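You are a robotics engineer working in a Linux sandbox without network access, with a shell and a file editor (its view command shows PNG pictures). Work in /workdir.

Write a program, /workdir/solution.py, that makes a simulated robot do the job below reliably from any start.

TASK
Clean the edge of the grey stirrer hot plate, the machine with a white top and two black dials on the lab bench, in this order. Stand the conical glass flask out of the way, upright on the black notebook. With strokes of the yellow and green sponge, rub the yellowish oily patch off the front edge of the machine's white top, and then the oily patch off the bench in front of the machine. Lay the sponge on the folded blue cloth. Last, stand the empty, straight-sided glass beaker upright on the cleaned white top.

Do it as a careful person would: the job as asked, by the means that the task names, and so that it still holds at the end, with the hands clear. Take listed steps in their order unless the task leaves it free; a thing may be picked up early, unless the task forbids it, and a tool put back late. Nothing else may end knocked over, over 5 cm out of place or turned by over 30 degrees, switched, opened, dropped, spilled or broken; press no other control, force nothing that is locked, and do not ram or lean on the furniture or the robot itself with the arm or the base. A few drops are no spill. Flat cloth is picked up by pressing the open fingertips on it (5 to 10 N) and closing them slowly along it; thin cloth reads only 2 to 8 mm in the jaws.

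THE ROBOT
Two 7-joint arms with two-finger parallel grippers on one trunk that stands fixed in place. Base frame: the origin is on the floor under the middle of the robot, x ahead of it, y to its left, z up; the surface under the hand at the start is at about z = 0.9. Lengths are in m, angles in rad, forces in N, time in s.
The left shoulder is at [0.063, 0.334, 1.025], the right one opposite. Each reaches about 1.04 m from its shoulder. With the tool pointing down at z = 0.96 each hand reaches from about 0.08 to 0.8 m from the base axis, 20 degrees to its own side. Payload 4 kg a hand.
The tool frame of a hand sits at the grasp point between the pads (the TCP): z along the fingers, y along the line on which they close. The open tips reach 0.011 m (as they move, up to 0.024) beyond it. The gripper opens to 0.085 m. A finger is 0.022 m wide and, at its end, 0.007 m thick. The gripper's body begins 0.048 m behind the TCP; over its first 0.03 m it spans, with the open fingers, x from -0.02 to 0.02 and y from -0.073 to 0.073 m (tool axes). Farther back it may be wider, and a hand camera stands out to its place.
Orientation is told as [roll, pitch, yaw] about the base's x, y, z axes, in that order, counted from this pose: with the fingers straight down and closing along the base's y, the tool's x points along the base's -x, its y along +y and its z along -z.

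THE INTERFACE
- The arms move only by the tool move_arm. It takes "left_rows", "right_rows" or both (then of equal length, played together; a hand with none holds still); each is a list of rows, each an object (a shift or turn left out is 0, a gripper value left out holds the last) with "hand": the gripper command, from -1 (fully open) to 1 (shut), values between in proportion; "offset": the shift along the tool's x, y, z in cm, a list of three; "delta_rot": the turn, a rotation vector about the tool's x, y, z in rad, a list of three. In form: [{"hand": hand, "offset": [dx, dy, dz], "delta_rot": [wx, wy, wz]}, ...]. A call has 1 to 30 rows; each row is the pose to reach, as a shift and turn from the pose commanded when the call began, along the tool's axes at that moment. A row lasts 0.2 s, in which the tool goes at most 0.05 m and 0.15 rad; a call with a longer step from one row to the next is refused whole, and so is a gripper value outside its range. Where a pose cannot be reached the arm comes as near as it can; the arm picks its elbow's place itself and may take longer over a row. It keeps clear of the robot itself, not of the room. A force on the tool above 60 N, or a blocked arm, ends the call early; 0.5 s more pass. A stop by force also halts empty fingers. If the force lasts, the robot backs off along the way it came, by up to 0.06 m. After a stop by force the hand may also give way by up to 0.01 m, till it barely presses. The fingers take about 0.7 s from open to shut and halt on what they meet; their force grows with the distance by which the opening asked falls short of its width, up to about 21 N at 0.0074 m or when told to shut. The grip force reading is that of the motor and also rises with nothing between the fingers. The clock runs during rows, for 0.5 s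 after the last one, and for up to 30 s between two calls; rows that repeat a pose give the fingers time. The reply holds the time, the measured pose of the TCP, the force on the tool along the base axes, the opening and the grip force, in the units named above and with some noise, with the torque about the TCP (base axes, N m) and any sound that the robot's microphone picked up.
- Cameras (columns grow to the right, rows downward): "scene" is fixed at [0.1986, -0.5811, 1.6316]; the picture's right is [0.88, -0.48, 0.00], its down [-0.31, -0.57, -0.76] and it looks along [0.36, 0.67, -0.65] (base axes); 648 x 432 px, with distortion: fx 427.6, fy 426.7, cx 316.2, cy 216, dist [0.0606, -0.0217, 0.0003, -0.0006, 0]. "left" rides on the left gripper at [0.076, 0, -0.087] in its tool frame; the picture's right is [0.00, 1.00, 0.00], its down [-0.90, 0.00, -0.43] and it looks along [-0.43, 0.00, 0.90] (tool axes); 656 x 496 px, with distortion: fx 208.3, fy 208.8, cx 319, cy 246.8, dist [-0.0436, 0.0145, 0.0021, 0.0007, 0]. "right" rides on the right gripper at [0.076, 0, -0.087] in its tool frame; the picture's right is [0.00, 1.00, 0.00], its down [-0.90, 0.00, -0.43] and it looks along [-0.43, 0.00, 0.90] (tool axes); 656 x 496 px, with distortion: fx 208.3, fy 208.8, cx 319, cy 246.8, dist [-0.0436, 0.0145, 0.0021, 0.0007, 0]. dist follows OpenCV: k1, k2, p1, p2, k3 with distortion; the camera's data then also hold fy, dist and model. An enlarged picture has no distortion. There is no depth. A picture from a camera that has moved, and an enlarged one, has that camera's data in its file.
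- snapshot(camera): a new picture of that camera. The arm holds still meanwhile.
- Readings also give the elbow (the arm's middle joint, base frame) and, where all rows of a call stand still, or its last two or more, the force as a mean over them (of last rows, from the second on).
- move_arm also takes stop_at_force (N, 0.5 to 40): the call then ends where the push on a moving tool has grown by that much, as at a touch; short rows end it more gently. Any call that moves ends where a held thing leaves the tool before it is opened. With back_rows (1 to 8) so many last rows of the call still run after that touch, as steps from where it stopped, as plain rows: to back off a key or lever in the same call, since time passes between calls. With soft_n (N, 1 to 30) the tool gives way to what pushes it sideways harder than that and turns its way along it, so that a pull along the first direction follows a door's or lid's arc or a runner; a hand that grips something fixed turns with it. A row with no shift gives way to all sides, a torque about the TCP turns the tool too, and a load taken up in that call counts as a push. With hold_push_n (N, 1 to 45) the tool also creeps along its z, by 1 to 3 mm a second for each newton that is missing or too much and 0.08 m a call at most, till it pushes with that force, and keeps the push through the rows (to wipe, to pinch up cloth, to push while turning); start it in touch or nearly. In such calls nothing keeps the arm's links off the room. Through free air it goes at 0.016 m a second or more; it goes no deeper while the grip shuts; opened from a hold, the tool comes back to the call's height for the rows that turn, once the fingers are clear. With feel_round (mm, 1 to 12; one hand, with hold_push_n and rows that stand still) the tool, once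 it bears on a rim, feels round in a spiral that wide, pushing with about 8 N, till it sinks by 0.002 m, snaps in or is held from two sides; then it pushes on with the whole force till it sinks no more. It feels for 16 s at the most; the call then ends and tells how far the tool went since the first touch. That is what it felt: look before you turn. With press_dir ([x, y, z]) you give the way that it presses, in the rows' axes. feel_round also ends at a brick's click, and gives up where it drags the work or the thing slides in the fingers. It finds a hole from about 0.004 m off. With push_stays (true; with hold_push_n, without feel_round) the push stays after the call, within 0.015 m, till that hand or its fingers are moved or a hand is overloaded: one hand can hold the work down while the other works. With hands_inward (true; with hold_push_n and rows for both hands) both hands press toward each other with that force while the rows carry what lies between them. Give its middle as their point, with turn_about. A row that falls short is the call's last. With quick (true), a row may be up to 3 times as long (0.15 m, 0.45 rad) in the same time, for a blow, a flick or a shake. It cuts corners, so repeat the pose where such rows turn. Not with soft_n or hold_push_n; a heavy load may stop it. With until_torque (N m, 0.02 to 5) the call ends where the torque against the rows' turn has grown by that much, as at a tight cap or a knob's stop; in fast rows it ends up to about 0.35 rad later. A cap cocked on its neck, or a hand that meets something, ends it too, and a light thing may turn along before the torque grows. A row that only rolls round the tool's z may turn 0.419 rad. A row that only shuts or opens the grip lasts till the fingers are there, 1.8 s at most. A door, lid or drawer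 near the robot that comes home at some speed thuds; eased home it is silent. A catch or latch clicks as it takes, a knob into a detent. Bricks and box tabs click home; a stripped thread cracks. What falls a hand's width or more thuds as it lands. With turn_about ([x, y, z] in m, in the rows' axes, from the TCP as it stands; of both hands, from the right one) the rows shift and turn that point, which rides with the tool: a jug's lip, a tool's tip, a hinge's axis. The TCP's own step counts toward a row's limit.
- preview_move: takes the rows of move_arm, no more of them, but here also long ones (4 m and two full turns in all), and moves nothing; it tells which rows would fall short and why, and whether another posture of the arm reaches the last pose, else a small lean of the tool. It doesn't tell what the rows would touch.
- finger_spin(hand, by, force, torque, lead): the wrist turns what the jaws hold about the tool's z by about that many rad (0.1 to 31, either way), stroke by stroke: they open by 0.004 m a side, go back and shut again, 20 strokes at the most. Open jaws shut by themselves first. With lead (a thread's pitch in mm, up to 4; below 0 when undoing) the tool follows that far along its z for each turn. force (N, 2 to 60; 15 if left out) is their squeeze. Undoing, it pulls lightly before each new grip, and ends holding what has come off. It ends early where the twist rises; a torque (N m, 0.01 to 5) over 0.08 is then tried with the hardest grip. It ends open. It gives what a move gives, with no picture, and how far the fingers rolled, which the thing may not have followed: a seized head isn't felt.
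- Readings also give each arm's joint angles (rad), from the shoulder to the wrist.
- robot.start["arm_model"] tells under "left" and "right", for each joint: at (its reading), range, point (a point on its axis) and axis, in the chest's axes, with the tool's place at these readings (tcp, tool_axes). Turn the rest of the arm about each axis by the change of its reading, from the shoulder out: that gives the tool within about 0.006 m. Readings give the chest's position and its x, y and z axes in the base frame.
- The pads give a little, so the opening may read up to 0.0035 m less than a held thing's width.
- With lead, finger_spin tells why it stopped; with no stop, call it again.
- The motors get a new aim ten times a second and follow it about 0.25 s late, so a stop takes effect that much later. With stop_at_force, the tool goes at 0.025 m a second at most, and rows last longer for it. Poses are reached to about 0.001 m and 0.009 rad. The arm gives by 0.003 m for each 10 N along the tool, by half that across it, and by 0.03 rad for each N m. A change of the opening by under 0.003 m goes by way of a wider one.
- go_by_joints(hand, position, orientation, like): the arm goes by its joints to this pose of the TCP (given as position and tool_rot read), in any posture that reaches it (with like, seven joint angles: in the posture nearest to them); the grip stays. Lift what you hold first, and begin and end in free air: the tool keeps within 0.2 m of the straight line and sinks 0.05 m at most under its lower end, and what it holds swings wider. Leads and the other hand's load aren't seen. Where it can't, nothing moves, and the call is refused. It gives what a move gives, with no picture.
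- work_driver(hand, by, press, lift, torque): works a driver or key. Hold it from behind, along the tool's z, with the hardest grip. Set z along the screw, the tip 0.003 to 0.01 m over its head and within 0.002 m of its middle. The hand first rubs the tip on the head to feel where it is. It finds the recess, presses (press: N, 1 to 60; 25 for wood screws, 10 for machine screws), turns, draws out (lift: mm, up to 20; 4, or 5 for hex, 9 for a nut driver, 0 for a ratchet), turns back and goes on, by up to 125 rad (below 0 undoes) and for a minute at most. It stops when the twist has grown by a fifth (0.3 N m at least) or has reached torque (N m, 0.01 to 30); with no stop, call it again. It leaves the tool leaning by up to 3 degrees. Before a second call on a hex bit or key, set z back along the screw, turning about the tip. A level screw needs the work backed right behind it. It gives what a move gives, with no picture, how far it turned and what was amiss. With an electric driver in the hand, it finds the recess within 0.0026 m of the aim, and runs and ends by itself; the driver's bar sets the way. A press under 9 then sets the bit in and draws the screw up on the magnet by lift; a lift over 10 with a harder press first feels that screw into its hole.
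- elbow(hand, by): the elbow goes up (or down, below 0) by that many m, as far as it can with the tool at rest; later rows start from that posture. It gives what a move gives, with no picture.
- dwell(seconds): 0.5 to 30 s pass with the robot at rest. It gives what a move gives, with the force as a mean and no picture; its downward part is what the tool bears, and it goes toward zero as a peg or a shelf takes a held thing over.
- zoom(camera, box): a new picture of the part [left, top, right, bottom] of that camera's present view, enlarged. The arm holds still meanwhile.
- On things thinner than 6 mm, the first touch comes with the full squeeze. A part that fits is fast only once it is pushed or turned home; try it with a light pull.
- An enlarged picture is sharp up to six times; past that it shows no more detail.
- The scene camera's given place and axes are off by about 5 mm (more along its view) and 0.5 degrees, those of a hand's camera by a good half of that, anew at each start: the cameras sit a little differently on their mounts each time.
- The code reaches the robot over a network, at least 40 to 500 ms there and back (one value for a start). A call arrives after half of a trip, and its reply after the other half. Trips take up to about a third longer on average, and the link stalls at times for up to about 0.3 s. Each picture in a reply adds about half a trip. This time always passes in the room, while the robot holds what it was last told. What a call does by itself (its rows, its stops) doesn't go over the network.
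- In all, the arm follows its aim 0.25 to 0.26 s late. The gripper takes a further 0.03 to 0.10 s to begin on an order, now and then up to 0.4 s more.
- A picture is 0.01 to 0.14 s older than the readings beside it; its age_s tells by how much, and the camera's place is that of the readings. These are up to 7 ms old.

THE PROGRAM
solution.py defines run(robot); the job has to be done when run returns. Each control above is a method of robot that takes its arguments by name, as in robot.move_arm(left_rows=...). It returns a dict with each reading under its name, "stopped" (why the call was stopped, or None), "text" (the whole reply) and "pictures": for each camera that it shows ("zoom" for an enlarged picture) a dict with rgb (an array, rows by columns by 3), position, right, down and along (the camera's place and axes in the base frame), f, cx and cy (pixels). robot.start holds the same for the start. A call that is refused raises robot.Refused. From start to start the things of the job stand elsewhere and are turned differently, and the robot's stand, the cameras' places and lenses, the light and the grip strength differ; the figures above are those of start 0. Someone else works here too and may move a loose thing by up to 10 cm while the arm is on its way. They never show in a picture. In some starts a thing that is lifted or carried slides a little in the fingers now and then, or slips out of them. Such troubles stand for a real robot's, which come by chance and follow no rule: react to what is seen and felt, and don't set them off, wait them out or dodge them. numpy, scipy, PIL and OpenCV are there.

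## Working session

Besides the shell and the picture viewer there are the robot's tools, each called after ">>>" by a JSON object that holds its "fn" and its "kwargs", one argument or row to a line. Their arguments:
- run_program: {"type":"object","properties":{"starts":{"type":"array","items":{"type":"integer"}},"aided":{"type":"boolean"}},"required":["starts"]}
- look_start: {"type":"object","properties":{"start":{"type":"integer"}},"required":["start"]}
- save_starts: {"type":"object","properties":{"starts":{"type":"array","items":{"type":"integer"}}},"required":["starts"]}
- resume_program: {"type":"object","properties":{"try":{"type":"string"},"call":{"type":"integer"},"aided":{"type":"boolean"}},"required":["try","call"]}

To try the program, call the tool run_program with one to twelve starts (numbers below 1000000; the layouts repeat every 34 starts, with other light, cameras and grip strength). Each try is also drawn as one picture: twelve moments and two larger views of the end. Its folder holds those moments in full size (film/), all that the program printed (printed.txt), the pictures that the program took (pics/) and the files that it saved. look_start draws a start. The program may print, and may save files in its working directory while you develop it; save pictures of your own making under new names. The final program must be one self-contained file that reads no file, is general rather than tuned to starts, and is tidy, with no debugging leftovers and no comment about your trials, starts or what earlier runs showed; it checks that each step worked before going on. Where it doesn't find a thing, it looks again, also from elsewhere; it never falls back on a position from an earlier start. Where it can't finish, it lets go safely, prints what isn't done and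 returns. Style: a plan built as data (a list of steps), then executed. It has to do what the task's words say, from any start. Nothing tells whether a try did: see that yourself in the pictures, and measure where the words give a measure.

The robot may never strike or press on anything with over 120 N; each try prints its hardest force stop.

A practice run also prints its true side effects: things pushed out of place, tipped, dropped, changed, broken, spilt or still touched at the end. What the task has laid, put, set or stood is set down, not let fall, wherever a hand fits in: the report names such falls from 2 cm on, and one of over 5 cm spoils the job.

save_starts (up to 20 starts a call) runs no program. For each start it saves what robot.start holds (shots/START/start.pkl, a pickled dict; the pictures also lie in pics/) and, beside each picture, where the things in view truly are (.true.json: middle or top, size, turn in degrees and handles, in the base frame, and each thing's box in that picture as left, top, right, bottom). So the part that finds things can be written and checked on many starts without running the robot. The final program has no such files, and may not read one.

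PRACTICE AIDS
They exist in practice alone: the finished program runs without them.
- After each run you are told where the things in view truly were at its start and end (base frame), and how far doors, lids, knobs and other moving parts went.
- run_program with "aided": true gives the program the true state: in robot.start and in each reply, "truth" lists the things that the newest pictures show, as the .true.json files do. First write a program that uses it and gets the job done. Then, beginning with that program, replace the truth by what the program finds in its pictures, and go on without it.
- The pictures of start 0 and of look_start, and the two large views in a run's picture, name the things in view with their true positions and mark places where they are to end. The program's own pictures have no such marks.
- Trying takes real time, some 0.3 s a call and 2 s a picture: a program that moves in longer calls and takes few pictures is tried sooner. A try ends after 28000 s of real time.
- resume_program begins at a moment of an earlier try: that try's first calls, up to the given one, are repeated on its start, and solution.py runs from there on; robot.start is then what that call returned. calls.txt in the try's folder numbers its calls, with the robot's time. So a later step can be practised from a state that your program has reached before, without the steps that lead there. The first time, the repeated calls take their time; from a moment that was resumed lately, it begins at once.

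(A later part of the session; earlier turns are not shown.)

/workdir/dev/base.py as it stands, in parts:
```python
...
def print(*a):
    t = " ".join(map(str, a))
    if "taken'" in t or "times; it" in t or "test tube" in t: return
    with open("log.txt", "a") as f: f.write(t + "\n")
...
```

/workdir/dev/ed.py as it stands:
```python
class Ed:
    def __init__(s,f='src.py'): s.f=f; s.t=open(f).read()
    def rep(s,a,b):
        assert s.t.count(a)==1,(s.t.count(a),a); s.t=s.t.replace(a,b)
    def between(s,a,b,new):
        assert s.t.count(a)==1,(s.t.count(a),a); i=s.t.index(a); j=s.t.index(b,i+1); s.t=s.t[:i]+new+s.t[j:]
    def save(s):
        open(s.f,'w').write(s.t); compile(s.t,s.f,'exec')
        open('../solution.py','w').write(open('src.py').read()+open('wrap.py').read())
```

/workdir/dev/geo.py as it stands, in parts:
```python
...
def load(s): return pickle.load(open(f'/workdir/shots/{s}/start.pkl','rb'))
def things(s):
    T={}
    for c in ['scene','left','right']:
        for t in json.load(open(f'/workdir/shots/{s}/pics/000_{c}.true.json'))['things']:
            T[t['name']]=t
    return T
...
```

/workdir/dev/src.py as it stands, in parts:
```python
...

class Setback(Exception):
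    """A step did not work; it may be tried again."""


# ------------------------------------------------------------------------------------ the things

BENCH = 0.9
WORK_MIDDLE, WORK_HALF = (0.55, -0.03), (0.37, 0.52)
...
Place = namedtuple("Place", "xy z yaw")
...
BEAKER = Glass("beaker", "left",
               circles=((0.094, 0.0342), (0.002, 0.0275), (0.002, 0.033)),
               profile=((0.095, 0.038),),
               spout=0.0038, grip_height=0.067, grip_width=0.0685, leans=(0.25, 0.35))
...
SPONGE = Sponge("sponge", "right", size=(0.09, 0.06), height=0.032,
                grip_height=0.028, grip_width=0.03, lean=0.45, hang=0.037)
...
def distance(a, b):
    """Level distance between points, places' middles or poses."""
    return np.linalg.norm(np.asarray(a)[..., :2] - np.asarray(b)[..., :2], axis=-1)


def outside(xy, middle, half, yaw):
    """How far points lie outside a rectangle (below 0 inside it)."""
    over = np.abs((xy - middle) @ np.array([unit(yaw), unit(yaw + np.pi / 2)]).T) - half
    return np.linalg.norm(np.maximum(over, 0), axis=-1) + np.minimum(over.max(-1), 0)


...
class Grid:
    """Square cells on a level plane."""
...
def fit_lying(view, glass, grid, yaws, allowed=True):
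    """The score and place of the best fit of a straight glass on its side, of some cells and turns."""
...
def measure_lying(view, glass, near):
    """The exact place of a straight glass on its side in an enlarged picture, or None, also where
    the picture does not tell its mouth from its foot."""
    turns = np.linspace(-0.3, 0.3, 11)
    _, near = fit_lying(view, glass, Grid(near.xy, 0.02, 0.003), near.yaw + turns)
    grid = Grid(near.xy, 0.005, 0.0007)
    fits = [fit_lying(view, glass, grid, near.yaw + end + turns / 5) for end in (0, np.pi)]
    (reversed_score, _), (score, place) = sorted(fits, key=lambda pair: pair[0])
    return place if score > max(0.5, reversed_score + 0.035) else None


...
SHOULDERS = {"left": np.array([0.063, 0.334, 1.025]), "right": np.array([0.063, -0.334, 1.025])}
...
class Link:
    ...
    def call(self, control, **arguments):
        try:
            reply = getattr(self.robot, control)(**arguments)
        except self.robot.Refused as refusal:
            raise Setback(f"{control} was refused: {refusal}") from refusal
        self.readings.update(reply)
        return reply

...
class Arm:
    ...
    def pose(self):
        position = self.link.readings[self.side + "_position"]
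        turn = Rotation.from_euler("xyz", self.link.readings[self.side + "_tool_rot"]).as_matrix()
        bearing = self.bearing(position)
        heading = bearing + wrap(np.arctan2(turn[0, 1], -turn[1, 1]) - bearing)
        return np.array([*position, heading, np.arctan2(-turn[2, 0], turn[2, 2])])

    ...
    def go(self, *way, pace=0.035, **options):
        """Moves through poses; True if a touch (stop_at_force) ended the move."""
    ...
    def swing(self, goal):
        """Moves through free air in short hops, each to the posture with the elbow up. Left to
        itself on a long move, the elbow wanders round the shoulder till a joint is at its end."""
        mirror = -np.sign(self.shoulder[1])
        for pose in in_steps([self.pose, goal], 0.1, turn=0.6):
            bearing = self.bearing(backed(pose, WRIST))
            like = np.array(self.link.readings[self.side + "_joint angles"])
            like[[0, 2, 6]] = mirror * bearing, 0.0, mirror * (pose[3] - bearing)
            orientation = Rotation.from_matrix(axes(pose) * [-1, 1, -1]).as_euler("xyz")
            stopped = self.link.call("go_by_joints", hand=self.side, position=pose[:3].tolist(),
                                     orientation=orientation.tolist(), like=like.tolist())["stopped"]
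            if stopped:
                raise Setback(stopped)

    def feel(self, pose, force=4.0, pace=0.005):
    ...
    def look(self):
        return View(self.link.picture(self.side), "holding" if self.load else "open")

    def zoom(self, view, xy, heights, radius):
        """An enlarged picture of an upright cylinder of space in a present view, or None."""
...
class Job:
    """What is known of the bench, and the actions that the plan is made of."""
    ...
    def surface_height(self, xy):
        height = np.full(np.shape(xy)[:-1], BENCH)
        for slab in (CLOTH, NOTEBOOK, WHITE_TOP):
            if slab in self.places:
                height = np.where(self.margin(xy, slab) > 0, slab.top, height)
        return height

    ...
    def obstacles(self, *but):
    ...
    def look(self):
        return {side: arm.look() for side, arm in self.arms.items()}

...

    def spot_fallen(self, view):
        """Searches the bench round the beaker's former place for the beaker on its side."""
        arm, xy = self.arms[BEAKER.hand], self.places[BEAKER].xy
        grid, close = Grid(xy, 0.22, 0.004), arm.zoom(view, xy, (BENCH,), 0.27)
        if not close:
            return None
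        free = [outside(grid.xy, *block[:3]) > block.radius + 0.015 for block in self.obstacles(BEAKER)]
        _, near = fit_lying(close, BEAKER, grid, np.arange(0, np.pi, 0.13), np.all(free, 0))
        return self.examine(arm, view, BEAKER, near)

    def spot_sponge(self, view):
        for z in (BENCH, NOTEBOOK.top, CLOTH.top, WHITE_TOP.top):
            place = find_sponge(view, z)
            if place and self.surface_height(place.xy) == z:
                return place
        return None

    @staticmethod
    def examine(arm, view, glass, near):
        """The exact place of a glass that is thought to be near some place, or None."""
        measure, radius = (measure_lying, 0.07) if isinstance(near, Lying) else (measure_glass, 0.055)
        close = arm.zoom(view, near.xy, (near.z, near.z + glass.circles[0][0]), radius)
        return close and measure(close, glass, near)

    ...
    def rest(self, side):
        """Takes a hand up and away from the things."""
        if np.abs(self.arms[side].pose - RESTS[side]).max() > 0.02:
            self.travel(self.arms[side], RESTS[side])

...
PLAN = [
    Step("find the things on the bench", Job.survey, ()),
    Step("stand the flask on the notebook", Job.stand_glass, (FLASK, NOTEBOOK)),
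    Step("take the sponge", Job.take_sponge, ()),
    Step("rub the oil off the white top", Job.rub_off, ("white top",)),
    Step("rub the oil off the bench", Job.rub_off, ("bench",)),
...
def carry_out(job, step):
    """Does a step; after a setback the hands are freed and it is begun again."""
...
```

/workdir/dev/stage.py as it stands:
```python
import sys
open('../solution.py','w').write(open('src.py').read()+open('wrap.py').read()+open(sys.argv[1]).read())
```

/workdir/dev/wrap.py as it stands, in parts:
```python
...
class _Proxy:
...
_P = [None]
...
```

```bash
cd /workdir/runs; for s in 49 50 51 52; do echo == $s; sed -n '/staged/,$p' 021_start$s/log.txt | grep -v "fit_lying\|camera_skew\|measure_glass.*None" | sed 's/ el .*\] q/ q/; s/ w 0/ w/' | awk '!/ J /||/stopped|tool/' | cut -c1-150 | head -$([ $s = 52 ] && echo 26 || echo 30); done
```

```text
== 49
staged mouth -176.92719333061814 [0.40285491 0.19754068]
      * lab beaker [0.339, 0.295, 0.989] 0 90.0
  54 73.8 l  2 [0.3367, 0.2985, 1.0098] [0.0, 0.255, 2.405] F [0.1, -0.6, -0.7] w.0682 24.8 q [-0.1, -0.2, 0.0, 2.2, -0.2, 1.0, 0.9]  
      * lab beaker [0.346, 0.28, 0.989] 9 68.0
      * lab beaker [0.347, 0.271, 0.986] 24 46.0
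      * lab beaker [0.365, 0.249, 0.974] 9 25.0
      * lab beaker [0.38, 0.236, 0.973] 16 1.0
      * lab beaker [0.398, 0.221, 0.975] 24 -22.0
      * lab beaker [0.417, 0.202, 0.977] 32 -47.0
      * lab beaker [0.417, 0.201, 0.956] 32 -47.0
  61 85.3 l  22 [0.4029, 0.1968, 0.9893] [0.0, -0.601, 0.053] F [-0.7, -0.1, 0.6] w.07 25.1 q [0.3, -0.0, -0.4, 2.3, 0.8, 0.5, 1.8] stopped in row 10 
      * lab beaker [0.438, 0.206, 0.947] 0 -28.0
  62 86.7 l  3 [0.4029, 0.1968, 0.9893] [-0.002, -0.601, 0.053] F [-0.2, 0.7, 0.3] w.0852 0.1 q [0.3, -0.0, -0.4, 2.3, 0.8, 0.5, 1.8]  
  63 89.5 l  11 [0.346, 0.1946, 1.0718] [-0.002, -0.602, 0.053] F [-0.1, 0.4, 0.8] w.0852 0.0 q [0.4, -0.3, -0.4, 2.2, 0.4, 0.9, 2.1]  
  64 91.9 l rest 9 [0.3489, 0.1934, 1.2616] [0.005, -0.601, 0.054] F [-0.2, 0.3, 0.0] w.0852 0.0 q [0.4, -0.3, -0.3, 1.6, 0.3, 1.4, 2.4]  
STEP stand the beaker on the white top
    > choose glass_grasp [[0.3227, 0.312, 1.0445, -0.7274, 0.25], [0.3375, 0.2988, 0.967, -0.7274, 0.25], [0.3375, 0.2988, 0.992, -0.7274, 0.25]] room
  73 109.2 l line_up 10 [0.3201, 0.3112, 1.0443] [0.0, 0.248, 2.416] F [-0.5, 0.8, -0.9] w.0852 0.1 q [-0.1, -0.2, 0.0, 2.1, -0.2, 1.1, 0.9]  
    > 79 measure_glass beaker (0.4350 0.2025 z0.900 yaw0) => (0.4334 0.2073 z0.900 yaw318) score 0.61
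    > choose glass_grasp [[0.4147, 0.2137, 1.0445, -0.3296, 0.25], [0.4334, 0.2073, 0.967, -0.3296, 0.25], [0.4334, 0.2073, 0.992, -0.3296, 0.25]] roo
    > 83 measure_glass beaker (0.4334 0.2073 z0.900 yaw318) => (0.4358 0.2049 z0.900 yaw156) score 0.79
  84 117.2 l take_glass 5 [0.4226, 0.2107, 1.0198] [0.007, 0.251, 2.82] F [-0.7, -0.6, 0.1] w.0852 0.0 q [0.2, 0.0, -0.1, 1.9, -0.0, 0.9, 0.0]  
  85 120.0 l take_glass 11 [0.436, 0.2063, 0.9672] [-0.007, 0.251, 2.807] F [0.0, 0.0, -0.7] w.0852 0.0 q [0.2, 0.1, -0.1, 2.0, 0.0, 0.7, -0.0]  
    > 86 rim_sag beaker [0.436, 0.2063, 0.9672, -0.3329, 0.251] => 0.0060 
  87 121.8 l take_glass 3 [0.437, 0.2066, 0.9679] [-0.005, 0.253, 2.808] F [-0.6, 0.3, 0.9] w.0691 24.5 q [0.2, 0.1, -0.1, 2.0, 0.0, 0.7, -0.0]  
    > 88 rim_sag beaker [0.437, 0.2066, 0.9679, -0.3323, 0.253] => 0.0060 
      * lab beaker [0.438, 0.205, 1.009] 0 -28.0
  89 124.5 l lift_glass 9 [0.437, 0.2052, 1.029] [0.001, 0.253, 2.81] F [0.2, 0.4, -1.2] w.0691 25.0 q [0.2, 0.1, -0.1, 1.9, 0.0, 0.9, 0.0]  
    > 90 rim_sag beaker [0.437, 0.2052, 1.029, -0.3318, 0.253] => 0.0060 
      * lab beaker [0.438, 0.207, 1.073] 0 -28.0
== 50
staged mouth -138.06158224662127 [0.32412453 0.18801367]
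      * lab beaker [0.289, 0.246, 0.989] 0 90.0
  59 101.2 l  2 [0.2893, 0.2482, 1.0093] [0.0, 0.244, 2.271] F [-0.2, 0.2, -1.1] w.0688 20.0 q [0.2, -0.3, 0.0, 2.2, -0.2, 1.0, 0.8]  
      * lab beaker [0.296, 0.235, 0.99] 12 67.0
      * lab beaker [0.296, 0.227, 0.988] 24 43.0
      * lab beaker [0.3, 0.217, 0.984] 31 21.0
      * lab beaker [0.323, 0.197, 0.966] 12 -2.0
      * lab beaker [0.322, 0.198, 0.953] 12 -1.0
  64 111.6 l  22 [0.3236, 0.1878, 0.9962] [0.002, -0.602, 0.729] F [0.4, 0.7, 0.3] w.072 19.9 q [1.1, 0.1, 0.0, 2.1, 0.6, 1.2, 1.0] stopped in row 7 (
      * lab beaker [0.32, 0.202, 0.95] 5 1.0
  65 113.3 l  3 [0.3236, 0.1878, 0.9962] [0.002, -0.604, 0.73] F [-0.2, 0.5, -0.8] w.085 0.1 q [1.1, 0.1, 0.0, 2.1, 0.6, 1.2, 1.0]  
      * lab beaker [0.316, 0.202, 0.947] 0 6.0
  66 116.6 l  12 [0.2823, 0.1496, 1.0797] [0.002, -0.602, 0.729] F [0.0, -0.2, -0.1] w.085 0.1 q [1.2, 0.0, -0.1, 1.9, 0.5, 1.5, 1.0]  
  67 119.1 l rest 8 [0.2818, 0.1496, 1.2394] [0.002, -0.602, 0.729] F [0.0, 0.9, -0.4] w.085 0.1 q [1.2, 0.0, -0.1, 1.4, 0.6, 1.9, 1.3]  
STEP stand the beaker on the white top
    > choose glass_grasp [[0.2763, 0.2605, 1.0445, -0.7659, 0.25], [0.2905, 0.2468, 0.967, -0.7659, 0.25], [0.2905, 0.2468, 0.992, -0.7659, 0.25]] roo
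      * lab beaker [0.362, 0.172, 0.947] 0 6.0
  76 136.1 l line_up 10 [0.2774, 0.2599, 1.0455] [-0.002, 0.253, 2.377] F [-0.4, -1.0, 0.1] w.085 0.0 q [0.1, -0.3, 0.0, 2.2, -0.2, 1.1, 0.7]  
      * lab beaker [0.379, 0.16, 0.947] 0 5.0
    > 82 measure_glass beaker (0.3800 0.1575 z0.900 yaw0) => (0.3768 0.1647 z0.900 yaw303) score 0.67
    > choose glass_grasp [[0.3585, 0.1723, 1.0445, -0.3948, 0.25], [0.3768, 0.1647, 0.967, -0.3948, 0.25], [0.3768, 0.1647, 0.992, -0.3948, 0.25]] roo
    > 86 measure_glass beaker (0.3768 0.1647 z0.900 yaw303) => (0.3800 0.1607 z0.900 yaw303) score 0.77
  87 148.0 l take_glass 5 [0.3668, 0.1659, 1.0201] [0.002, 0.255, 2.751] F [0.2, 0.0, -0.4] w.085 0.0 q [0.4, -0.0, -0.1, 2.0, 0.0, 0.9, -0.1]  
  88 151.1 l take_glass 11 [0.3801, 0.1608, 0.9668] [0.003, 0.244, 2.751] F [-0.6, 0.6, 0.3] w.085 0.0 q [0.4, 0.1, -0.1, 2.1, 0.0, 0.7, -0.1]  
    > 89 rim_sag beaker [0.3801, 0.1608, 0.9668, -0.3913, 0.244] => 0.0090 
  90 153.4 l take_glass 3 [0.38, 0.1606, 0.9673] [0.003, 0.246, 2.751] F [0.4, -0.2, -0.3] w.0697 20.0 q [0.4, 0.1, -0.1, 2.1, 0.0, 0.7, -0.1]  
    > 91 rim_sag beaker [0.38, 0.1606, 0.9673, -0.3913, 0.246] => 0.0090 
      * lab beaker [0.378, 0.16, 1.011] 0 5.0
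  92 156.8 l lift_glass 9 [0.3792, 0.1602, 1.0307] [0.003, 0.246, 2.751] F [-1.0, 0.6, -1.7] w.0697 19.6 q [0.4, -0.0, -0.1, 2.0, 0.0, 1.0, -0.1]  
    > 93 rim_sag beaker [0.3792, 0.1602, 1.0307, -0.3913, 0.246] => 0.0120 
== 51
staged mouth 156.49861353310123 [0.39796667 0.31440577]
      * lab beaker [0.362, 0.227, 1.121] 0 -17.0
  53 82.2 l  7 [0.3645, 0.2253, 1.1409] [-0.002, 0.253, 2.491] F [0.2, 1.5, -1.5] w.0693 29.1 q [0.2, -0.2, -0.0, 1.7, -0.1, 1.3, 0.4]  
      * lab beaker [0.359, 0.255, 1.121] 8 16.0
      * lab beaker [0.358, 0.28, 1.122] 16 48.0
      * lab beaker [0.36, 0.305, 1.123] 25 82.0
      * lab beaker [0.377, 0.302, 1.124] 33 116.0
      * lab beaker [0.396, 0.302, 1.126] 41 150.0
      * lab beaker [0.414, 0.308, 1.129] 49 -174.0
      * lab beaker [0.414, 0.308, 1.005] 53 -175.0
  60 97.6 l  7 [0.3972, 0.3153, 1.0147] [0.0, -0.605, -0.412] F [-1.7, -0.5, 6.4] w.069 28.5 q [-0.6, -0.2, -0.2, 2.3, -0.7, 0.7, -1.9]  
  61 98.9 l  24 [0.3982, 0.3152, 1.0112] [0.004, -0.604, -0.41] F [-0.2, 0.1, 0.7] w.068 28.7 q [-0.5, -0.2, -0.2, 2.3, -0.7, 0.7, -1.9] stopped in ro
      * lab beaker [0.26, 0.442, 0.911] 127 173.0
  62 100.4 l  3 [0.3977, 0.3139, 1.0112] [-0.004, -0.597, -0.407] F [-0.6, 0.0, 0.6] w.0852 0.1 q [-0.5, -0.2, -0.2, 2.3, -0.7, 0.7, -1.9]  
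      * lab beaker [-7.674, 9.461, -59.99] 79 29.0
  63 103.4 l  11 [0.3464, 0.3366, 1.0944] [-0.004, -0.597, -0.407] F [-0.9, 0.8, -0.6] w.0852 0.1 q [-0.6, -0.4, -0.0, 2.2, -0.6, 1.1, -1.9]  ['heard:
  64 105.8 l rest 8 [0.346, 0.3363, 1.2596] [-0.002, -0.597, -0.407] F [0.3, 0.6, -0.4] w.0852 0.1 q [-0.6, -0.4, -0.0, 1.6, -0.5, 1.5, -2.2]  
STEP stand the beaker on the white top
    > choose glass_grasp [[0.3466, 0.2312, 1.0445, -0.3476, 0.25], [0.3652, 0.2245, 0.967, -0.3476, 0.25], [0.3652, 0.2245, 0.992, -0.3476, 0.25]] roo
  73 124.3 l line_up 10 [0.3456, 0.2319, 1.0453] [0.0, 0.251, 2.794] F [0.3, 0.6, -0.6] w.0852 0.0 q [0.3, -0.2, 0.0, 2.1, -0.0, 1.0, 0.0]  
    > 83 measure_lying beaker (0.4252 0.3285 z0.900 yaw0) => (0.4238 0.3278 z0.900 yaw3) score 0.38
    > choose glass_grasp None None
SETBACK
STEP free the left hand
STEP free the right hand
STEP stand the beaker on the white top
    > choose glass_grasp None None
SETBACK
STEP free the left hand
STEP free the right hand
== 52
staged mouth 108.80758206791437 [0.29840739 0.15343219]
      * lab beaker [0.324, 0.221, 1.121] 0 -59.0
  51 69.8 l  7 [0.3248, 0.2189, 1.1398] [-0.002, 0.251, 2.737] F [-0.1, -0.5, -1.1] w.0698 37.9 q [0.4, -0.2, -0.0, 1.8, -0.0, 1.3, 0.0]  
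      * lab beaker [0.316, 0.209, 1.121] 8 -37.0
      * lab beaker [0.309, 0.196, 1.122] 16 -16.0
      * lab beaker [0.304, 0.182, 1.123] 24 5.0
      * lab beaker [0.301, 0.166, 1.124] 33 25.0
      * lab beaker [0.301, 0.151, 1.126] 40 44.0
      * lab beaker [0.302, 0.139, 1.128] 49 62.0
      * lab beaker [0.302, 0.139, 0.999] 49 61.0
  58 81.7 l  7 [0.2981, 0.1537, 1.0111] [0.009, -0.599, -1.248] F [-0.6, 0.8, -1.6] w.0698 37.9 q [-0.0, -0.2, -0.1, 2.3, -0.8, 0.9, -1.5]  
      * lab beaker [0.303, 0.138, 0.956] 49 62.0
  59 86.4 l  23 [0.2992, 0.153, 0.9675] [-0.005, -0.601, -1.241] F [0.7, -0.3, 0.2] w.0698 37.5 q [-0.0, -0.1, -0.1, 2.4, -0.9, 0.8, -1.3] stopped in 
      * lab beaker [0.301, 0.122, 0.936] 89 21.0
  60 88.0 l  3 [0.2991, 0.153, 0.9675] [-0.005, -0.601, -1.239] F [0.2, 0.0, -0.2] w.0849 0.0 q [-0.0, -0.1, -0.1, 2.4, -0.9, 0.8, -1.3]  
      * lab beaker [0.185, -0.12, 0.08] 90 -7.0
  61 91.0 l  12 [0.281, 0.2062, 1.0507] [0.0, -0.6, -1.241] F [0.0, 0.4, 0.5] w.0849 0.1 q [-0.1, -0.3, 0.1, 2.3, -0.6, 1.2, -1.4]  ['heard: thud, thu
      * lab beaker [0.188, -0.12, 0.081] 89 -7.0
  62 93.6 l rest 10 [0.2816, 0.2069, 1.261] [0.0, -0.6, -1.241] F [-1.0, -0.3, -0.4] w.0849 0.0 q [-0.2, -0.3, 0.1, 1.6, -0.6, 1.7, -1.8]  
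STEP stand the beaker on the white top
    > choose glass_grasp [[0.3064, 0.2282, 1.0445, -0.4099, 0.25], [0.3246, 0.2203, 0.967, -0.4099, 0.25], [0.3246, 0.2203, 0.992, -0.4099, 0.25]] roo
  69 108.5 l line_up 10 [0.3063, 0.2275, 1.0432] [-0.002, 0.248, 2.732] F [0.8, 0.6, 0.1] w.0849 0.0 q [0.4, -0.3, -0.0, 2.1, -0.0, 1.0, 0.0]  
    > 79 measure_lying beaker (0.3686 0.3283 z0.900 yaw7) => None score 0.31
  80 116.8 l locate 10 [0.3063, 0.2273, 1.2605] [0.006, 0.253, 2.733] F [-0.6, 0.6, -0.6] w.0849 0.1 q [0.4, -0.2, -0.0, 1.4, -0.0, 1.7, 0.0]  
    > 90 measure_lying beaker (0.3486 0.0083 z0.900 yaw0) => None score 0.49
  91 126.2 l locate 2 [0.3, 0.3499, 1.2695] [0.0, 0.349, -3.14] F [-1.2, -0.8, 0.9] w.0849 0.0 q [-0.1, -0.4, 0.0, 1.5, -0.0, 1.7, 0.1]  
```

```bash
cd /workdir/dev; grep "measure_lying" ../runs/021_start52/log.txt | grep -v "=> None" | cut -c1-130 | head -5; grep -c "measure_lying" ../runs/021_start52/log.txt;  grep "measure_glass" ../runs/021_start52/log.txt | grep -v "=> None" | cut -c1-130 | tail -3; grep -B3 "83 measure_lying" ../runs/021_start51/log.txt | cut -c1-130
python3 - <<'E'
from geo import *
last=None
for f in sorted(glob.glob('../runs/021_start49/x_*left.pkl')):
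    T=pickle.load(open(f,'rb'))[1]; c=T['lab balance tare button']['centre']
    if c!=last: print(f[-30:],c); last=c
E
cat > s4.py <<'E'

def run(robot):
    r = _P[0] = _Proxy(robot)
    r.start = dict(robot.start, pictures={s: r.snapshot(camera=s)["pictures"][s] for s in SHOULDERS})
    job = Job(r)
    job.places[BEAKER] = Place(np.array(r.truth["lab beaker"]["centre"][:2]) + (0.02, 0.05), BENCH, 0.0)
    for step in PLAN[:2]: carry_out(job, step)
    job.rest("right")
    print(carry_out(job, PLAN[-2])); job.rest("left"); job.look(); print(r.truth["lab beaker"])
E
python3 stage.py s4.py
```

```text
    > 112 measure_lying beaker (0.3486 0.0003 z0.900 yaw7) => (0.3537 -0.0036 z0.900 yaw198) score 0.54
    > 144 measure_lying beaker (0.3457 0.0084 z0.900 yaw0) => (0.3568 0.0038 z0.900 yaw197) score 0.51
    > 193 measure_lying beaker (0.3568 0.0038 z0.900 yaw197) => (0.3538 -0.0045 z0.900 yaw199) score 0.47
    > 242 measure_lying beaker (0.3538 -0.0045 z0.900 yaw199) => (0.3478 -0.0038 z0.900 yaw193) score 0.47
    > 291 measure_lying beaker (0.3478 -0.0038 z0.900 yaw193) => (0.3534 -0.0040 z0.900 yaw197) score 0.47
225
    > 13 measure_glass flask (0.5634 0.1126 z1.000 yaw0) => (0.5674 0.1150 z1.000 yaw0) score 0.81
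    > 35 measure_glass flask (0.4100 -0.2420 z0.913 yaw0) => (0.4108 -0.2436 z0.913 yaw0) score 0.56
    > 43 measure_glass beaker (0.3273 0.2208 z0.900 yaw123) => (0.3241 0.2192 z0.900 yaw123) score 0.82
    > 83 fit_lying beaker <11> => [0.4817, (0.4252 0.3285 z0.900 yaw0)] score 0.48
    > 83 fit_lying beaker <11> => [0.5019, (0.4238 0.3278 z0.900 yaw3)] score 0.50
    > 83 fit_lying beaker <11> => [0.3799, (0.4266 0.3271 z0.900 yaw179)] score 0.38
    > 83 measure_lying beaker (0.4252 0.3285 z0.900 yaw0) => (0.4238 0.3278 z0.900 yaw3) score 0.38
1_start49/x_000_start_left.pkl [0.423, 0.328, 0.951]
start49/x_074_line_up_left.pkl [0.424, 0.327, 0.951]
```

>>> {"fn": "resume_program", "kwargs": {
  "try": "019_start50",
  "call": 34,
  "aided": true
}}

```text
start 50: the program ran to its end; ended at 416 s after 167 calls; force stops 0; side effects: beaker tipped; picture: runs/022_start50/film.png
truly, at the start (base frame, m): conical flask middle [0.561, 0.051, 1.072], turned 123.0 degrees; notebook middle [0.42, -0.31, 0.906], turned 90.0 degrees; sponge middle [0.299, -0.067, 0.916]; folded cleaning cloth middle [0.64, -0.16, 0.91], turned 90.0 degrees; lab beaker middle [0.29, 0.246, 0.947], turned 90.0 degrees; plate top [0.578, 0.07, 1.0], turned -90.0 degrees; lab balance side door middle [0.518, 0.239, 1.091], slid to 0.0 (shut 0.0, open 0.108); stirrer plate heat dial middle [0.421, 0.115, 0.95], turned to 270.0 degrees (shut 270.0, open 0.0); lab balance tare button middle [0.373, 0.278, 0.951], slid to -0.0 (shut 0.0, open 0.002); stirrer plate stir dial middle [0.421, 0.025, 0.95], turned to 0.0 degrees (shut 0.0, open 180.0); balance pan middle [0.518, 0.34, 0.993], turned 90.0 degrees; lab balance middle [0.493, 0.34, 1.055], turned -90.0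 degrees; stirrer plate middle [0.563, 0.07, 0.95], turned -90.0 degrees; stirring rod middle [0.268, -0.35, 0.903], turned -87.0 degrees; measuring cylinder middle [0.618, -0.32, 1.025], turned -90.0 degrees
truly, at the end (base frame, m): conical flask middle [0.42, -0.299, 0.985], turned 91.0 degrees; notebook middle [0.42, -0.31, 0.906], turned 90.0 degrees; sponge middle [0.299, -0.067, 0.916]; folded cleaning cloth middle [0.64, -0.16, 0.91], turned 90.0 degrees; lab beaker middle [0.322, 0.117, 0.933], turned -16.0 degrees; plate top [0.578, 0.07, 1.0], turned -90.0 degrees; lab balance side door middle [0.518, 0.239, 1.091], slid to 0.0 (shut 0.0, open 0.108); lab balance tare button middle [0.373, 0.278, 0.951], slid to -0.0 (shut 0.0, open 0.002); balance pan middle [0.518, 0.34, 0.993], turned 90.0 degrees; lab balance middle [0.493, 0.34, 1.055], turned -90.0 degrees; measuring cylinder middle [0.618, -0.32, 1.025], turned -90.0 degrees; stirrer plate stir dial middle [0.421, 0.025, 0.95], turned to 0.0 degrees (shut 0.0, open 180.0); stirrer plate heat dial middle [0.421, 0.115, 0.95], turned to 270.0 degrees (shut 270.0, open 0.0); stirring rod middle [0.268, -0.35, 0.903], turned -87.0 degrees; test tube middle [0.817, -0.271, 1.299], turned 158.0 degrees; test tube middle [0.817, -0.301, 1.299], turned 158.0 degrees
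truly, parts that move: lab balance side door slides from 0 (shut) to 108 (open) mm: 0 at the start, 0 to 0 on the way, 0 at the end; stirrer plate heat dial turns from 270 (shut) to 0 (open) degrees: 270 at the start, 270 to 270 on the way, 270 at the end; lab balance tare button slides from 0 (shut) to 2 (open) mm: -0 at the start, -0 to -0 on the way, -0 at the end; stirrer plate stir dial turns from 0 (shut) to 180 (open) degrees: 0 at the start, 0 to 0 on the way, 0 at the end; top lab bench drawer slides from 0 (shut) to 525 (open) mm: 0 at the start, 0 to 0 on the way, 0 at the end; right lab bench gas tap turns from 0 (shut) to 88 (open) degrees: 0 at the start, 0 to 0 on the way, 0 at the end
Could not stand the beaker on the white top: go_by_joints was refused: it found no way there; nothing moved.
Could not stand the beaker on the white top: go_by_joints was refused: it found no way there; nothing moved.
Could not stand the beaker on the white top: go_by_joints was refused: it found no way there; nothing moved.
Could not stand the beaker on the white top: go_by_joints was refused: it found no way there; nothing moved.
Could not stand the beaker on the white top: go_by_joints was refused: it found no way there; nothing moved.
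False
{'name': 'lab beaker', 'centre': [0.322, 0.117, 0.933], 'size': [0.075, 0.071, 0.095], 'yaw': -16.0, 'tilt': 89, 'foot_top_z': [0.885, 0.982]}
```

>>> {"fn": "resume_program", "kwargs": {
  "try": "019_start53",
  "call": 34,
  "aided": true
}}

```text
start 53: the program ran to its end; ended at 167 s after 75 calls; force stops 0; side effects: beaker tipped; picture: runs/023_start53/film.png
truly, at the start (base frame, m): conical flask middle [0.596, 0.109, 1.072], turned -94.0 degrees; notebook middle [0.485, -0.261, 0.906], turned 173.0 degrees; sponge middle [0.375, -0.028, 0.916]; folded cleaning cloth middle [0.76, -0.113, 0.91], turned 103.0 degrees; lab beaker middle [0.338, 0.219, 0.947], turned 1.0 degrees; lab balance side door middle [0.568, 0.289, 1.091], slid to 0.0 (shut 0.0, open 0.108); stirrer plate heat dial middle [0.471, 0.165, 0.95], turned to 270.0 degrees (shut 270.0, open 0.0); stirrer plate stir dial middle [0.471, 0.075, 0.95], turned to 0.0 degrees (shut 0.0, open 180.0); lab balance tare button middle [0.423, 0.328, 0.951], slid to -0.0 (shut 0.0, open 0.002); stirring rod middle [0.318, -0.3, 0.903], turned -87.0 degrees; stirrer plate middle [0.613, 0.12, 0.95], turned -90.0 degrees; balance pan middle [0.568, 0.39, 0.993], turned 90.0 degrees; measuring cylinder middle [0.668, -0.27, 1.025], turned -90.0 degrees; lab balance middle [0.543, 0.39, 1.055], turned -90.0 degrees
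truly, at the end (base frame, m): conical flask middle [0.483, -0.262, 0.985], turned -123.0 degrees; notebook middle [0.485, -0.261, 0.906], turned 173.0 degrees; sponge middle [0.375, -0.028, 0.916]; folded cleaning cloth middle [0.76, -0.113, 0.91], turned 103.0 degrees; lab beaker middle [0.358, 0.139, 0.933], turned 120.0 degrees; plate top [0.628, 0.12, 1.0], turned -90.0 degrees; lab balance side door middle [0.568, 0.289, 1.091], slid to 0.0 (shut 0.0, open 0.108); lab balance tare button middle [0.423, 0.328, 0.951], slid to -0.0 (shut 0.0, open 0.002); balance pan middle [0.568, 0.39, 0.993], turned 90.0 degrees; stirring rod middle [0.318, -0.3, 0.903], turned -87.0 degrees; lab balance middle [0.543, 0.39, 1.055], turned -90.0 degrees; stirrer plate heat dial middle [0.471, 0.165, 0.95], turned to 270.0 degrees (shut 270.0, open 0.0); measuring cylinder middle [0.668, -0.27, 1.025], turned -90.0 degrees; stirrer plate stir dial middle [0.471, 0.075, 0.95], turned to 0.0 degrees (shut 0.0, open 180.0)
truly, parts that move: lab balance side door slides from 0 (shut) to 108 (open) mm: 0 at the start, 0 to 0 on the way, 0 at the end; stirrer plate heat dial turns from 270 (shut) to 0 (open) degrees: 270 at the start, 270 to 270 on the way, 270 at the end; stirrer plate stir dial turns from 0 (shut) to 180 (open) degrees: 0 at the start, 0 to 0 on the way, 0 at the end; lab balance tare button slides from 0 (shut) to 2 (open) mm: -0 at the start, -0 to -0 on the way, -0 at the end; top lab bench drawer slides from 0 (shut) to 525 (open) mm: 0 at the start, 0 to 0 on the way, 0 at the end; second lab bench drawer slides from 0 (shut) to 525 (open) mm: 0 at the start, 0 to 0 on the way, 0 at the end; right lab bench gas tap turns from 0 (shut) to 88 (open) degrees: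 0 at the start, 0 to 0 on the way, 0 at the end; socket switch turns from -7 (shut) to 7 (open) degrees: -7 at the start, -7 to -7 on the way, -7 at the end
Could not stand the beaker on the white top: go_by_joints was refused: it found no way there; nothing moved.
Could not stand the beaker on the white top: go_by_joints was refused: it found no way there; nothing moved.
Could not stand the beaker on the white top: the left hand fell short of its aim.
Could not stand the beaker on the white top: the left hand fell short of its aim.
Could not stand the beaker on the white top: the left hand fell short of its aim.
False
{'name': 'lab beaker', 'centre': [0.358, 0.139, 0.933], 'size': [0.075, 0.071, 0.095], 'yaw': 120.0, 'tilt': 89, 'foot_top_z': [0.885, 0.982]}
```

```bash
cd /workdir/runs; for s in 022_start50 023_start53; do echo == $s; grep -m2 measure_lying $s/log.txt | cut -c1-140; sed -n '/STEP stand the beaker/,$p' $s/log.txt | grep -v "fit_lying\|camera_skew\|measure_glass.*None" | sed 's/ F .* q/ q/' | cut -c1-140 | sed '/SETBACK/q'; done; cd ../dev; python3 - <<'E'
from geo import *
m=load(0)['arm_model']['left']
print(m)
E
```

```text
== 022_start50
    > 12 measure_lying beaker (0.3210 0.1190 z0.900 yaw74) => (0.3217 0.1218 z0.900 yaw253) score 0.75
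    > 52 measure_lying beaker (0.3217 0.1218 z0.900 yaw253) => (0.3224 0.1165 z0.900 yaw252) score 0.61
STEP stand the beaker on the white top
    > choose glass_grasp [[0.3068, 0.0729, 1.0099, -1.8656, -0.4], [0.3159, 0.1027, 0.9362, -1.8656, -0.4], [0.3159, 0.1027, 0.9612, -1.8656
  46 136.0 l line_up J [0.3015, 0.2803, 1.2507] [-0.002, 0.157, 2.674] q [0.2, -0.2, 0.0, 1.4, -0.0, 1.8, 0.3]  
  47 138.4 l line_up J [0.3029, 0.2114, 1.2407] [-0.004, -0.024, 2.213] q [0.6, -0.1, 0.1, 1.3, 0.0, 1.9, 0.5]  
  48 140.3 l line_up J [0.3048, 0.1419, 1.2106] [-0.002, -0.211, 1.743] q [0.9, 0.1, 0.1, 1.2, 0.1, 2.0, 0.7]  
  49 142.1 l line_up J [0.3066, 0.0726, 1.1813] [-0.002, -0.401, 1.274] q [1.2, 0.3, 0.2, 1.2, 0.3, 1.9, 0.9]  
  50 144.6 l line_up 8 [0.3068, 0.0738, 1.0094] [-0.002, -0.401, 1.276] q [1.2, 0.3, 0.2, 1.7, 0.2, 1.4, 0.8]  
    > 52 measure_lying beaker (0.3217 0.1218 z0.900 yaw253) => (0.3224 0.1165 z0.900 yaw252) score 0.61
    > choose glass_grasp [[0.3064, 0.0679, 1.0099, -1.8896, -0.4], [0.3161, 0.0975, 0.9362, -1.8896, -0.4], [0.3161, 0.0975, 0.9612, -1.8896
  53 147.5 l take_glass 4 [0.3101, 0.0764, 0.9865] [0.005, -0.396, 1.253] q [1.2, 0.4, 0.2, 1.7, 0.2, 1.4, 0.8]  
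  54 150.6 l take_glass 11 [0.3158, 0.0983, 0.9364] [0.0, -0.405, 1.255] q [1.1, 0.4, 0.2, 1.8, 0.3, 1.2, 0.8]  
  55 152.3 l take_glass 3 [0.3157, 0.0979, 0.9369] [0.0, -0.405, 1.255] q [1.1, 0.4, 0.2, 1.8, 0.3, 1.2, 0.8]  
      * lab beaker [0.32, 0.118, 0.986] 89 -15.0
  56 154.8 l lift_glass 8 [0.3153, 0.098, 0.9889] [0.0, -0.403, 1.255] q [1.1, 0.3, 0.2, 1.7, 0.3, 1.3, 0.8]  
      * lab beaker [0.321, 0.118, 1.037] 89 -15.0
  57 157.3 l lift_glass 8 [0.3152, 0.098, 1.04] [0.0, -0.403, 1.255] q [1.1, 0.3, 0.2, 1.6, 0.3, 1.5, 0.9]  
      * lab beaker [0.322, 0.118, 1.088] 89 -15.0
  58 159.8 l lift_glass 8 [0.3167, 0.098, 1.092] [0.0, -0.403, 1.255] q [1.1, 0.2, 0.2, 1.5, 0.3, 1.6, 0.9]  
    > choose glass_stand [[0.574, 0.074, 1.067, -0.3707, 1.1708], [0.5053, 0.1007, 1.0982, -0.3707, 1.1708]] room 0.0279
      * lab beaker [0.315, 0.103, 1.081] 66 46.0
  59 162.1 l stand_glass J [0.3167, 0.0862, 1.0917] [0.002, -0.009, 1.632] q [0.7, 0.1, -0.0, 1.6, 0.0, 1.4, 0.7]  
      * lab beaker [0.311, 0.084, 1.075] 44 84.0
  60 164.3 l stand_glass J [0.3171, 0.0743, 1.092] [0.0, 0.384, 2.009] q [0.4, -0.1, -0.2, 1.9, -0.3, 1.0, 0.6]  
      * lab beaker [0.397, 0.079, 1.073] 29 103.0
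  61 166.4 l stand_glass J [0.4024, 0.0741, 1.0923] [-0.004, 0.644, 2.262] q [0.2, -0.1, -0.2, 2.0, -0.4, 0.7, 0.7]  
      * lab beaker [0.486, 0.074, 1.071] 14 120.0
  62 169.6 l stand_glass J [0.4881, 0.0738, 1.0915] [-0.004, 0.906, 2.51] q [1.0, -0.0, 0.5, 2.2, -0.7, 0.2, 0.8]  
SETBACK
== 023_start53
    > 12 measure_lying beaker (0.3780 -0.0070 z0.900 yaw67) => None score 0.49
    > 58 measure_lying beaker (0.3860 -0.0030 z0.900 yaw60) => (0.3839 -0.0058 z0.900 yaw242) score 0.51
STEP stand the beaker on the white top
    > choose glass_grasp [[0.36, 0.1973, 1.0445, -0.4314, 0.25], [0.378, 0.189, 0.967, -0.4314, 0.25], [0.378, 0.189, 0.992, -0.4314, 0.25]]
  46 134.4 l line_up J [0.3306, 0.2728, 1.26] [-0.004, 0.298, 2.929] q [0.3, -0.3, 0.0, 1.4, 0.0, 1.7, -0.0]  
  47 136.1 l line_up J [0.3598, 0.1967, 1.2603] [-0.003, 0.25, 2.712] q [0.5, -0.1, 0.1, 1.3, 0.0, 1.7, 0.0]  
  48 138.9 l line_up 10 [0.361, 0.1967, 1.0443] [0.007, 0.246, 2.707] q [0.5, -0.1, 0.1, 2.0, -0.0, 1.0, 0.0]  
    > 58 measure_lying beaker (0.3860 -0.0030 z0.900 yaw60) => (0.3839 -0.0058 z0.900 yaw242) score 0.51
    > choose glass_grasp [[0.3602, -0.0511, 1.0099, -2.0536, -0.4], [0.3746, -0.0235, 0.9362, -2.0536, -0.4], [0.3746, -0.0235, 0.9612, -2.0
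  59 149.1 l line_up J [0.3607, 0.1342, 1.0445] [0.002, 0.082, 2.299] q [0.7, 0.1, 0.2, 1.8, -0.0, 1.2, 0.3]  
  60 150.6 l line_up J [0.361, 0.073, 1.0448] [-0.002, -0.077, 1.897] q [0.8, 0.3, 0.1, 1.6, 0.0, 1.4, 0.5]  
  61 152.2 l line_up J [0.3604, 0.0109, 1.0435] [0.0, -0.237, 1.492] q [0.9, 0.4, -0.0, 1.3, 0.2, 1.6, 0.7]  
SETBACK
{'at': [0.62012, -0.05882, 0.15359, 1.41895, 0.00977, 1.78076, 2.67646], 'range': [[-3.05433, 3.05433], [-2.19911, 2.19911], [-3.05433, 3.05433], [0.03491, 2.53073], [-3.05433, 3.05433], [-2.04204, 2.04204], [-3.05433, 3.05433]], 'point': [[0.06, 0.33, -0.1284], [0.0631, 0.3344, 0.0], [0.0568, 0.3468, 0.21], [0.0438, 0.3483, 0.4201], [0.2231, 0.2512, 0.4636], [0.3157, 0.2046, 0.4857], [0.3156, 0.2045, 0.3183]], 'axis': [[0.0, 0.0, -1.0], [0.5812, 0.8138, 0.0], [-0.0479, 0.0342, 0.9983], [0.45, 0.893, -0.009], [0.8742, -0.4385, 0.2086], [0.4482, 0.8939, 0.0005], [0.0003, 0.0004, -1.0]], 'slides': [False, False, False, False, False, False, False], 'tcp': [0.3157, 0.2045, 0.1762], 'tool_axes': [[-1.0, -0.0003, -0.0003], [-0.0003, 1.0, 0.0004], [0.0003, 0.0004, -1.0]]}
```

```bash
cd /workdir/dev; python3 -c "
from geo import *
T=things(0)
for k in ('lab balance','balance pan','lab balance tare button'): print(T[k])"
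cat > e12.py <<'E'
from ed import *
e=Ed()
e.rep('''class Setback(Exception):
    """A step did not work; it may be tried again."""
''','''class Setback(Exception):
    """A step did not work; it may be tried again."""


class Refusal(Setback):
    """The robot refused a call, and nothing moved."""
''')
e.rep('raise Setback(f"{control} was refused','raise Refusal(f"{control} was refused')
e.rep('''            stopped = self.link.call("go_by_joints", hand=self.side, position=pose[:3].tolist(),
                                     orientation=orientation.tolist(), like=like.tolist())["stopped"]
            if stopped:
                raise Setback(stopped)
''','''            try:
                reply = self.link.call("go_by_joints", hand=self.side, position=pose[:3].tolist(),
                                       orientation=orientation.tolist(), like=like.tolist())
            except Refusal:
                self.go(pose, pace=0.02)
                continue
            if reply["stopped"]:
                raise Setback(reply["stopped"])
''')
e.rep('max(0.5, reversed_score','max(0.58, reversed_score')
e.between('    def spot_fallen(','    def spot_sponge(','''    def spot_fallen(self, view):
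        """Searches the bare bench round the beaker's former place for the beaker on its side."""
        arm, xy = self.arms[BEAKER.hand], self.places[BEAKER].xy
        grid, close = Grid(xy, 0.22, 0.004), arm.zoom(view, xy, (BENCH,), 0.27)
        bare = self.surface_height(grid.xy) == BENCH
        for block in self.obstacles(BEAKER):
            bare &= outside(grid.xy, block.xy, block.half, block.yaw) > block.radius + 0.015
        if SPONGE in self.places and self.arms[SPONGE.hand].load is None:
            bare &= distance(grid.xy, self.places[SPONGE].xy) > 0.06
        for _ in range(2 if close else 0):
            _, near = fit_lying(close, BEAKER, grid, np.arange(0, np.pi, 0.13), bare)
            place = self.examine(arm, view, BEAKER, near)
            if place:
                return place
            bare &= distance(grid.xy, near.xy) > 0.04
        return None

''')
e.save()
E
python3 e12.py; python3 stage.py s4.py
```

```text
{'name': 'lab balance', 'centre': [0.543, 0.44, 1.055], 'size': [0.21, 0.33, 0.31], 'yaw': -90.0, 'tilt': 0, 'foot_top_z': [0.9, 1.21], 'box': [480, 199, 688, 523]}
{'name': 'balance pan', 'centre': [0.568, 0.44, 0.993], 'size': [0.09, 0.09, 0.016], 'yaw': 90.0, 'tilt': 0, 'foot_top_z': [0.985, 1.001], 'box': [559, 294, 620, 334]}
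{'name': 'lab balance tare button', 'centre': [0.423, 0.378, 0.951], 'handles': [[0.423, 0.378, 0.954]], 'moves': 'slides', 'axis': [0.0, 0.0, -1.0], 'now': -0.0, 'shut_open': [0.0, 0.002], 'box': [557, 226, 577, 236]}
```

>>> {"fn": "resume_program", "kwargs": {
  "try": "019_start53",
  "call": 34,
  "aided": true
}}

```text
start 53: the program ran to its end; ended at 238 s after 108 calls; force stops 0; side effects: none; picture: runs/024_start53/film.png
truly, at the start (base frame, m): conical flask middle [0.596, 0.109, 1.072], turned -94.0 degrees; notebook middle [0.485, -0.261, 0.906], turned 173.0 degrees; sponge middle [0.375, -0.028, 0.916]; folded cleaning cloth middle [0.76, -0.113, 0.91], turned 103.0 degrees; lab beaker middle [0.338, 0.219, 0.947], turned 1.0 degrees; lab balance side door middle [0.568, 0.289, 1.091], slid to 0.0 (shut 0.0, open 0.108); stirrer plate heat dial middle [0.471, 0.165, 0.95], turned to 270.0 degrees (shut 270.0, open 0.0); stirrer plate stir dial middle [0.471, 0.075, 0.95], turned to 0.0 degrees (shut 0.0, open 180.0); lab balance tare button middle [0.423, 0.328, 0.951], slid to -0.0 (shut 0.0, open 0.002); stirring rod middle [0.318, -0.3, 0.903], turned -87.0 degrees; stirrer plate middle [0.613, 0.12, 0.95], turned -90.0 degrees; balance pan middle [0.568, 0.39, 0.993], turned 90.0 degrees; measuring cylinder middle [0.668, -0.27, 1.025], turned -90.0 degrees; lab balance middle [0.543, 0.39, 1.055], turned -90.0 degrees
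truly, at the end (base frame, m): conical flask middle [0.483, -0.262, 0.985], turned -123.0 degrees; notebook middle [0.485, -0.261, 0.906], turned 173.0 degrees; sponge middle [0.375, -0.028, 0.916]; folded cleaning cloth middle [0.76, -0.113, 0.91], turned 103.0 degrees; lab beaker middle [0.633, 0.118, 1.047], turned -178.0 degrees; plate top [0.628, 0.12, 1.0], turned -90.0 degrees; lab balance side door middle [0.568, 0.289, 1.091], slid to 0.0 (shut 0.0, open 0.108); lab balance tare button middle [0.423, 0.328, 0.951], slid to -0.0 (shut 0.0, open 0.002); balance pan middle [0.568, 0.39, 0.993], turned 90.0 degrees; lab balance middle [0.543, 0.39, 1.055], turned -90.0 degrees; stirring rod middle [0.318, -0.3, 0.903], turned -87.0 degrees; stirrer plate heat dial middle [0.471, 0.165, 0.95], turned to 270.0 degrees (shut 270.0, open 0.0); measuring cylinder middle [0.668, -0.27, 1.025], turned -90.0 degrees; stirrer plate stir dial middle [0.471, 0.075, 0.95], turned to 0.0 degrees (shut 0.0, open 180.0)
truly, parts that move: lab balance side door slides from 0 (shut) to 108 (open) mm: 0 at the start, 0 to 0 on the way, 0 at the end; stirrer plate heat dial turns from 270 (shut) to 0 (open) degrees: 270 at the start, 270 to 270 on the way, 270 at the end; stirrer plate stir dial turns from 0 (shut) to 180 (open) degrees: 0 at the start, 0 to 0 on the way, 0 at the end; lab balance tare button slides from 0 (shut) to 2 (open) mm: -0 at the start, -0 to -0 on the way, -0 at the end; right lab bench gas tap turns from 0 (shut) to 88 (open) degrees: 0 at the start, 0 to 0 on the way, 0 at the end; socket switch turns from -7 (shut) to 7 (open) degrees: -7 at the start, -7 to -7 on the way, -7 at the end; top lab bench drawer slides from 0 (shut) to 525 (open) mm: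 0 at the start, 0 to 0 on the way, 0 at the end; second lab bench drawer slides from 0 (shut) to 525 (open) mm: 0 at the start, 0 to 0 on the way, 0 at the end
True
{'name': 'lab beaker', 'centre': [0.633, 0.118, 1.047], 'size': [0.075, 0.071, 0.095], 'yaw': -178.0, 'tilt': 0, 'foot_top_z': [1.0, 1.095]}
```

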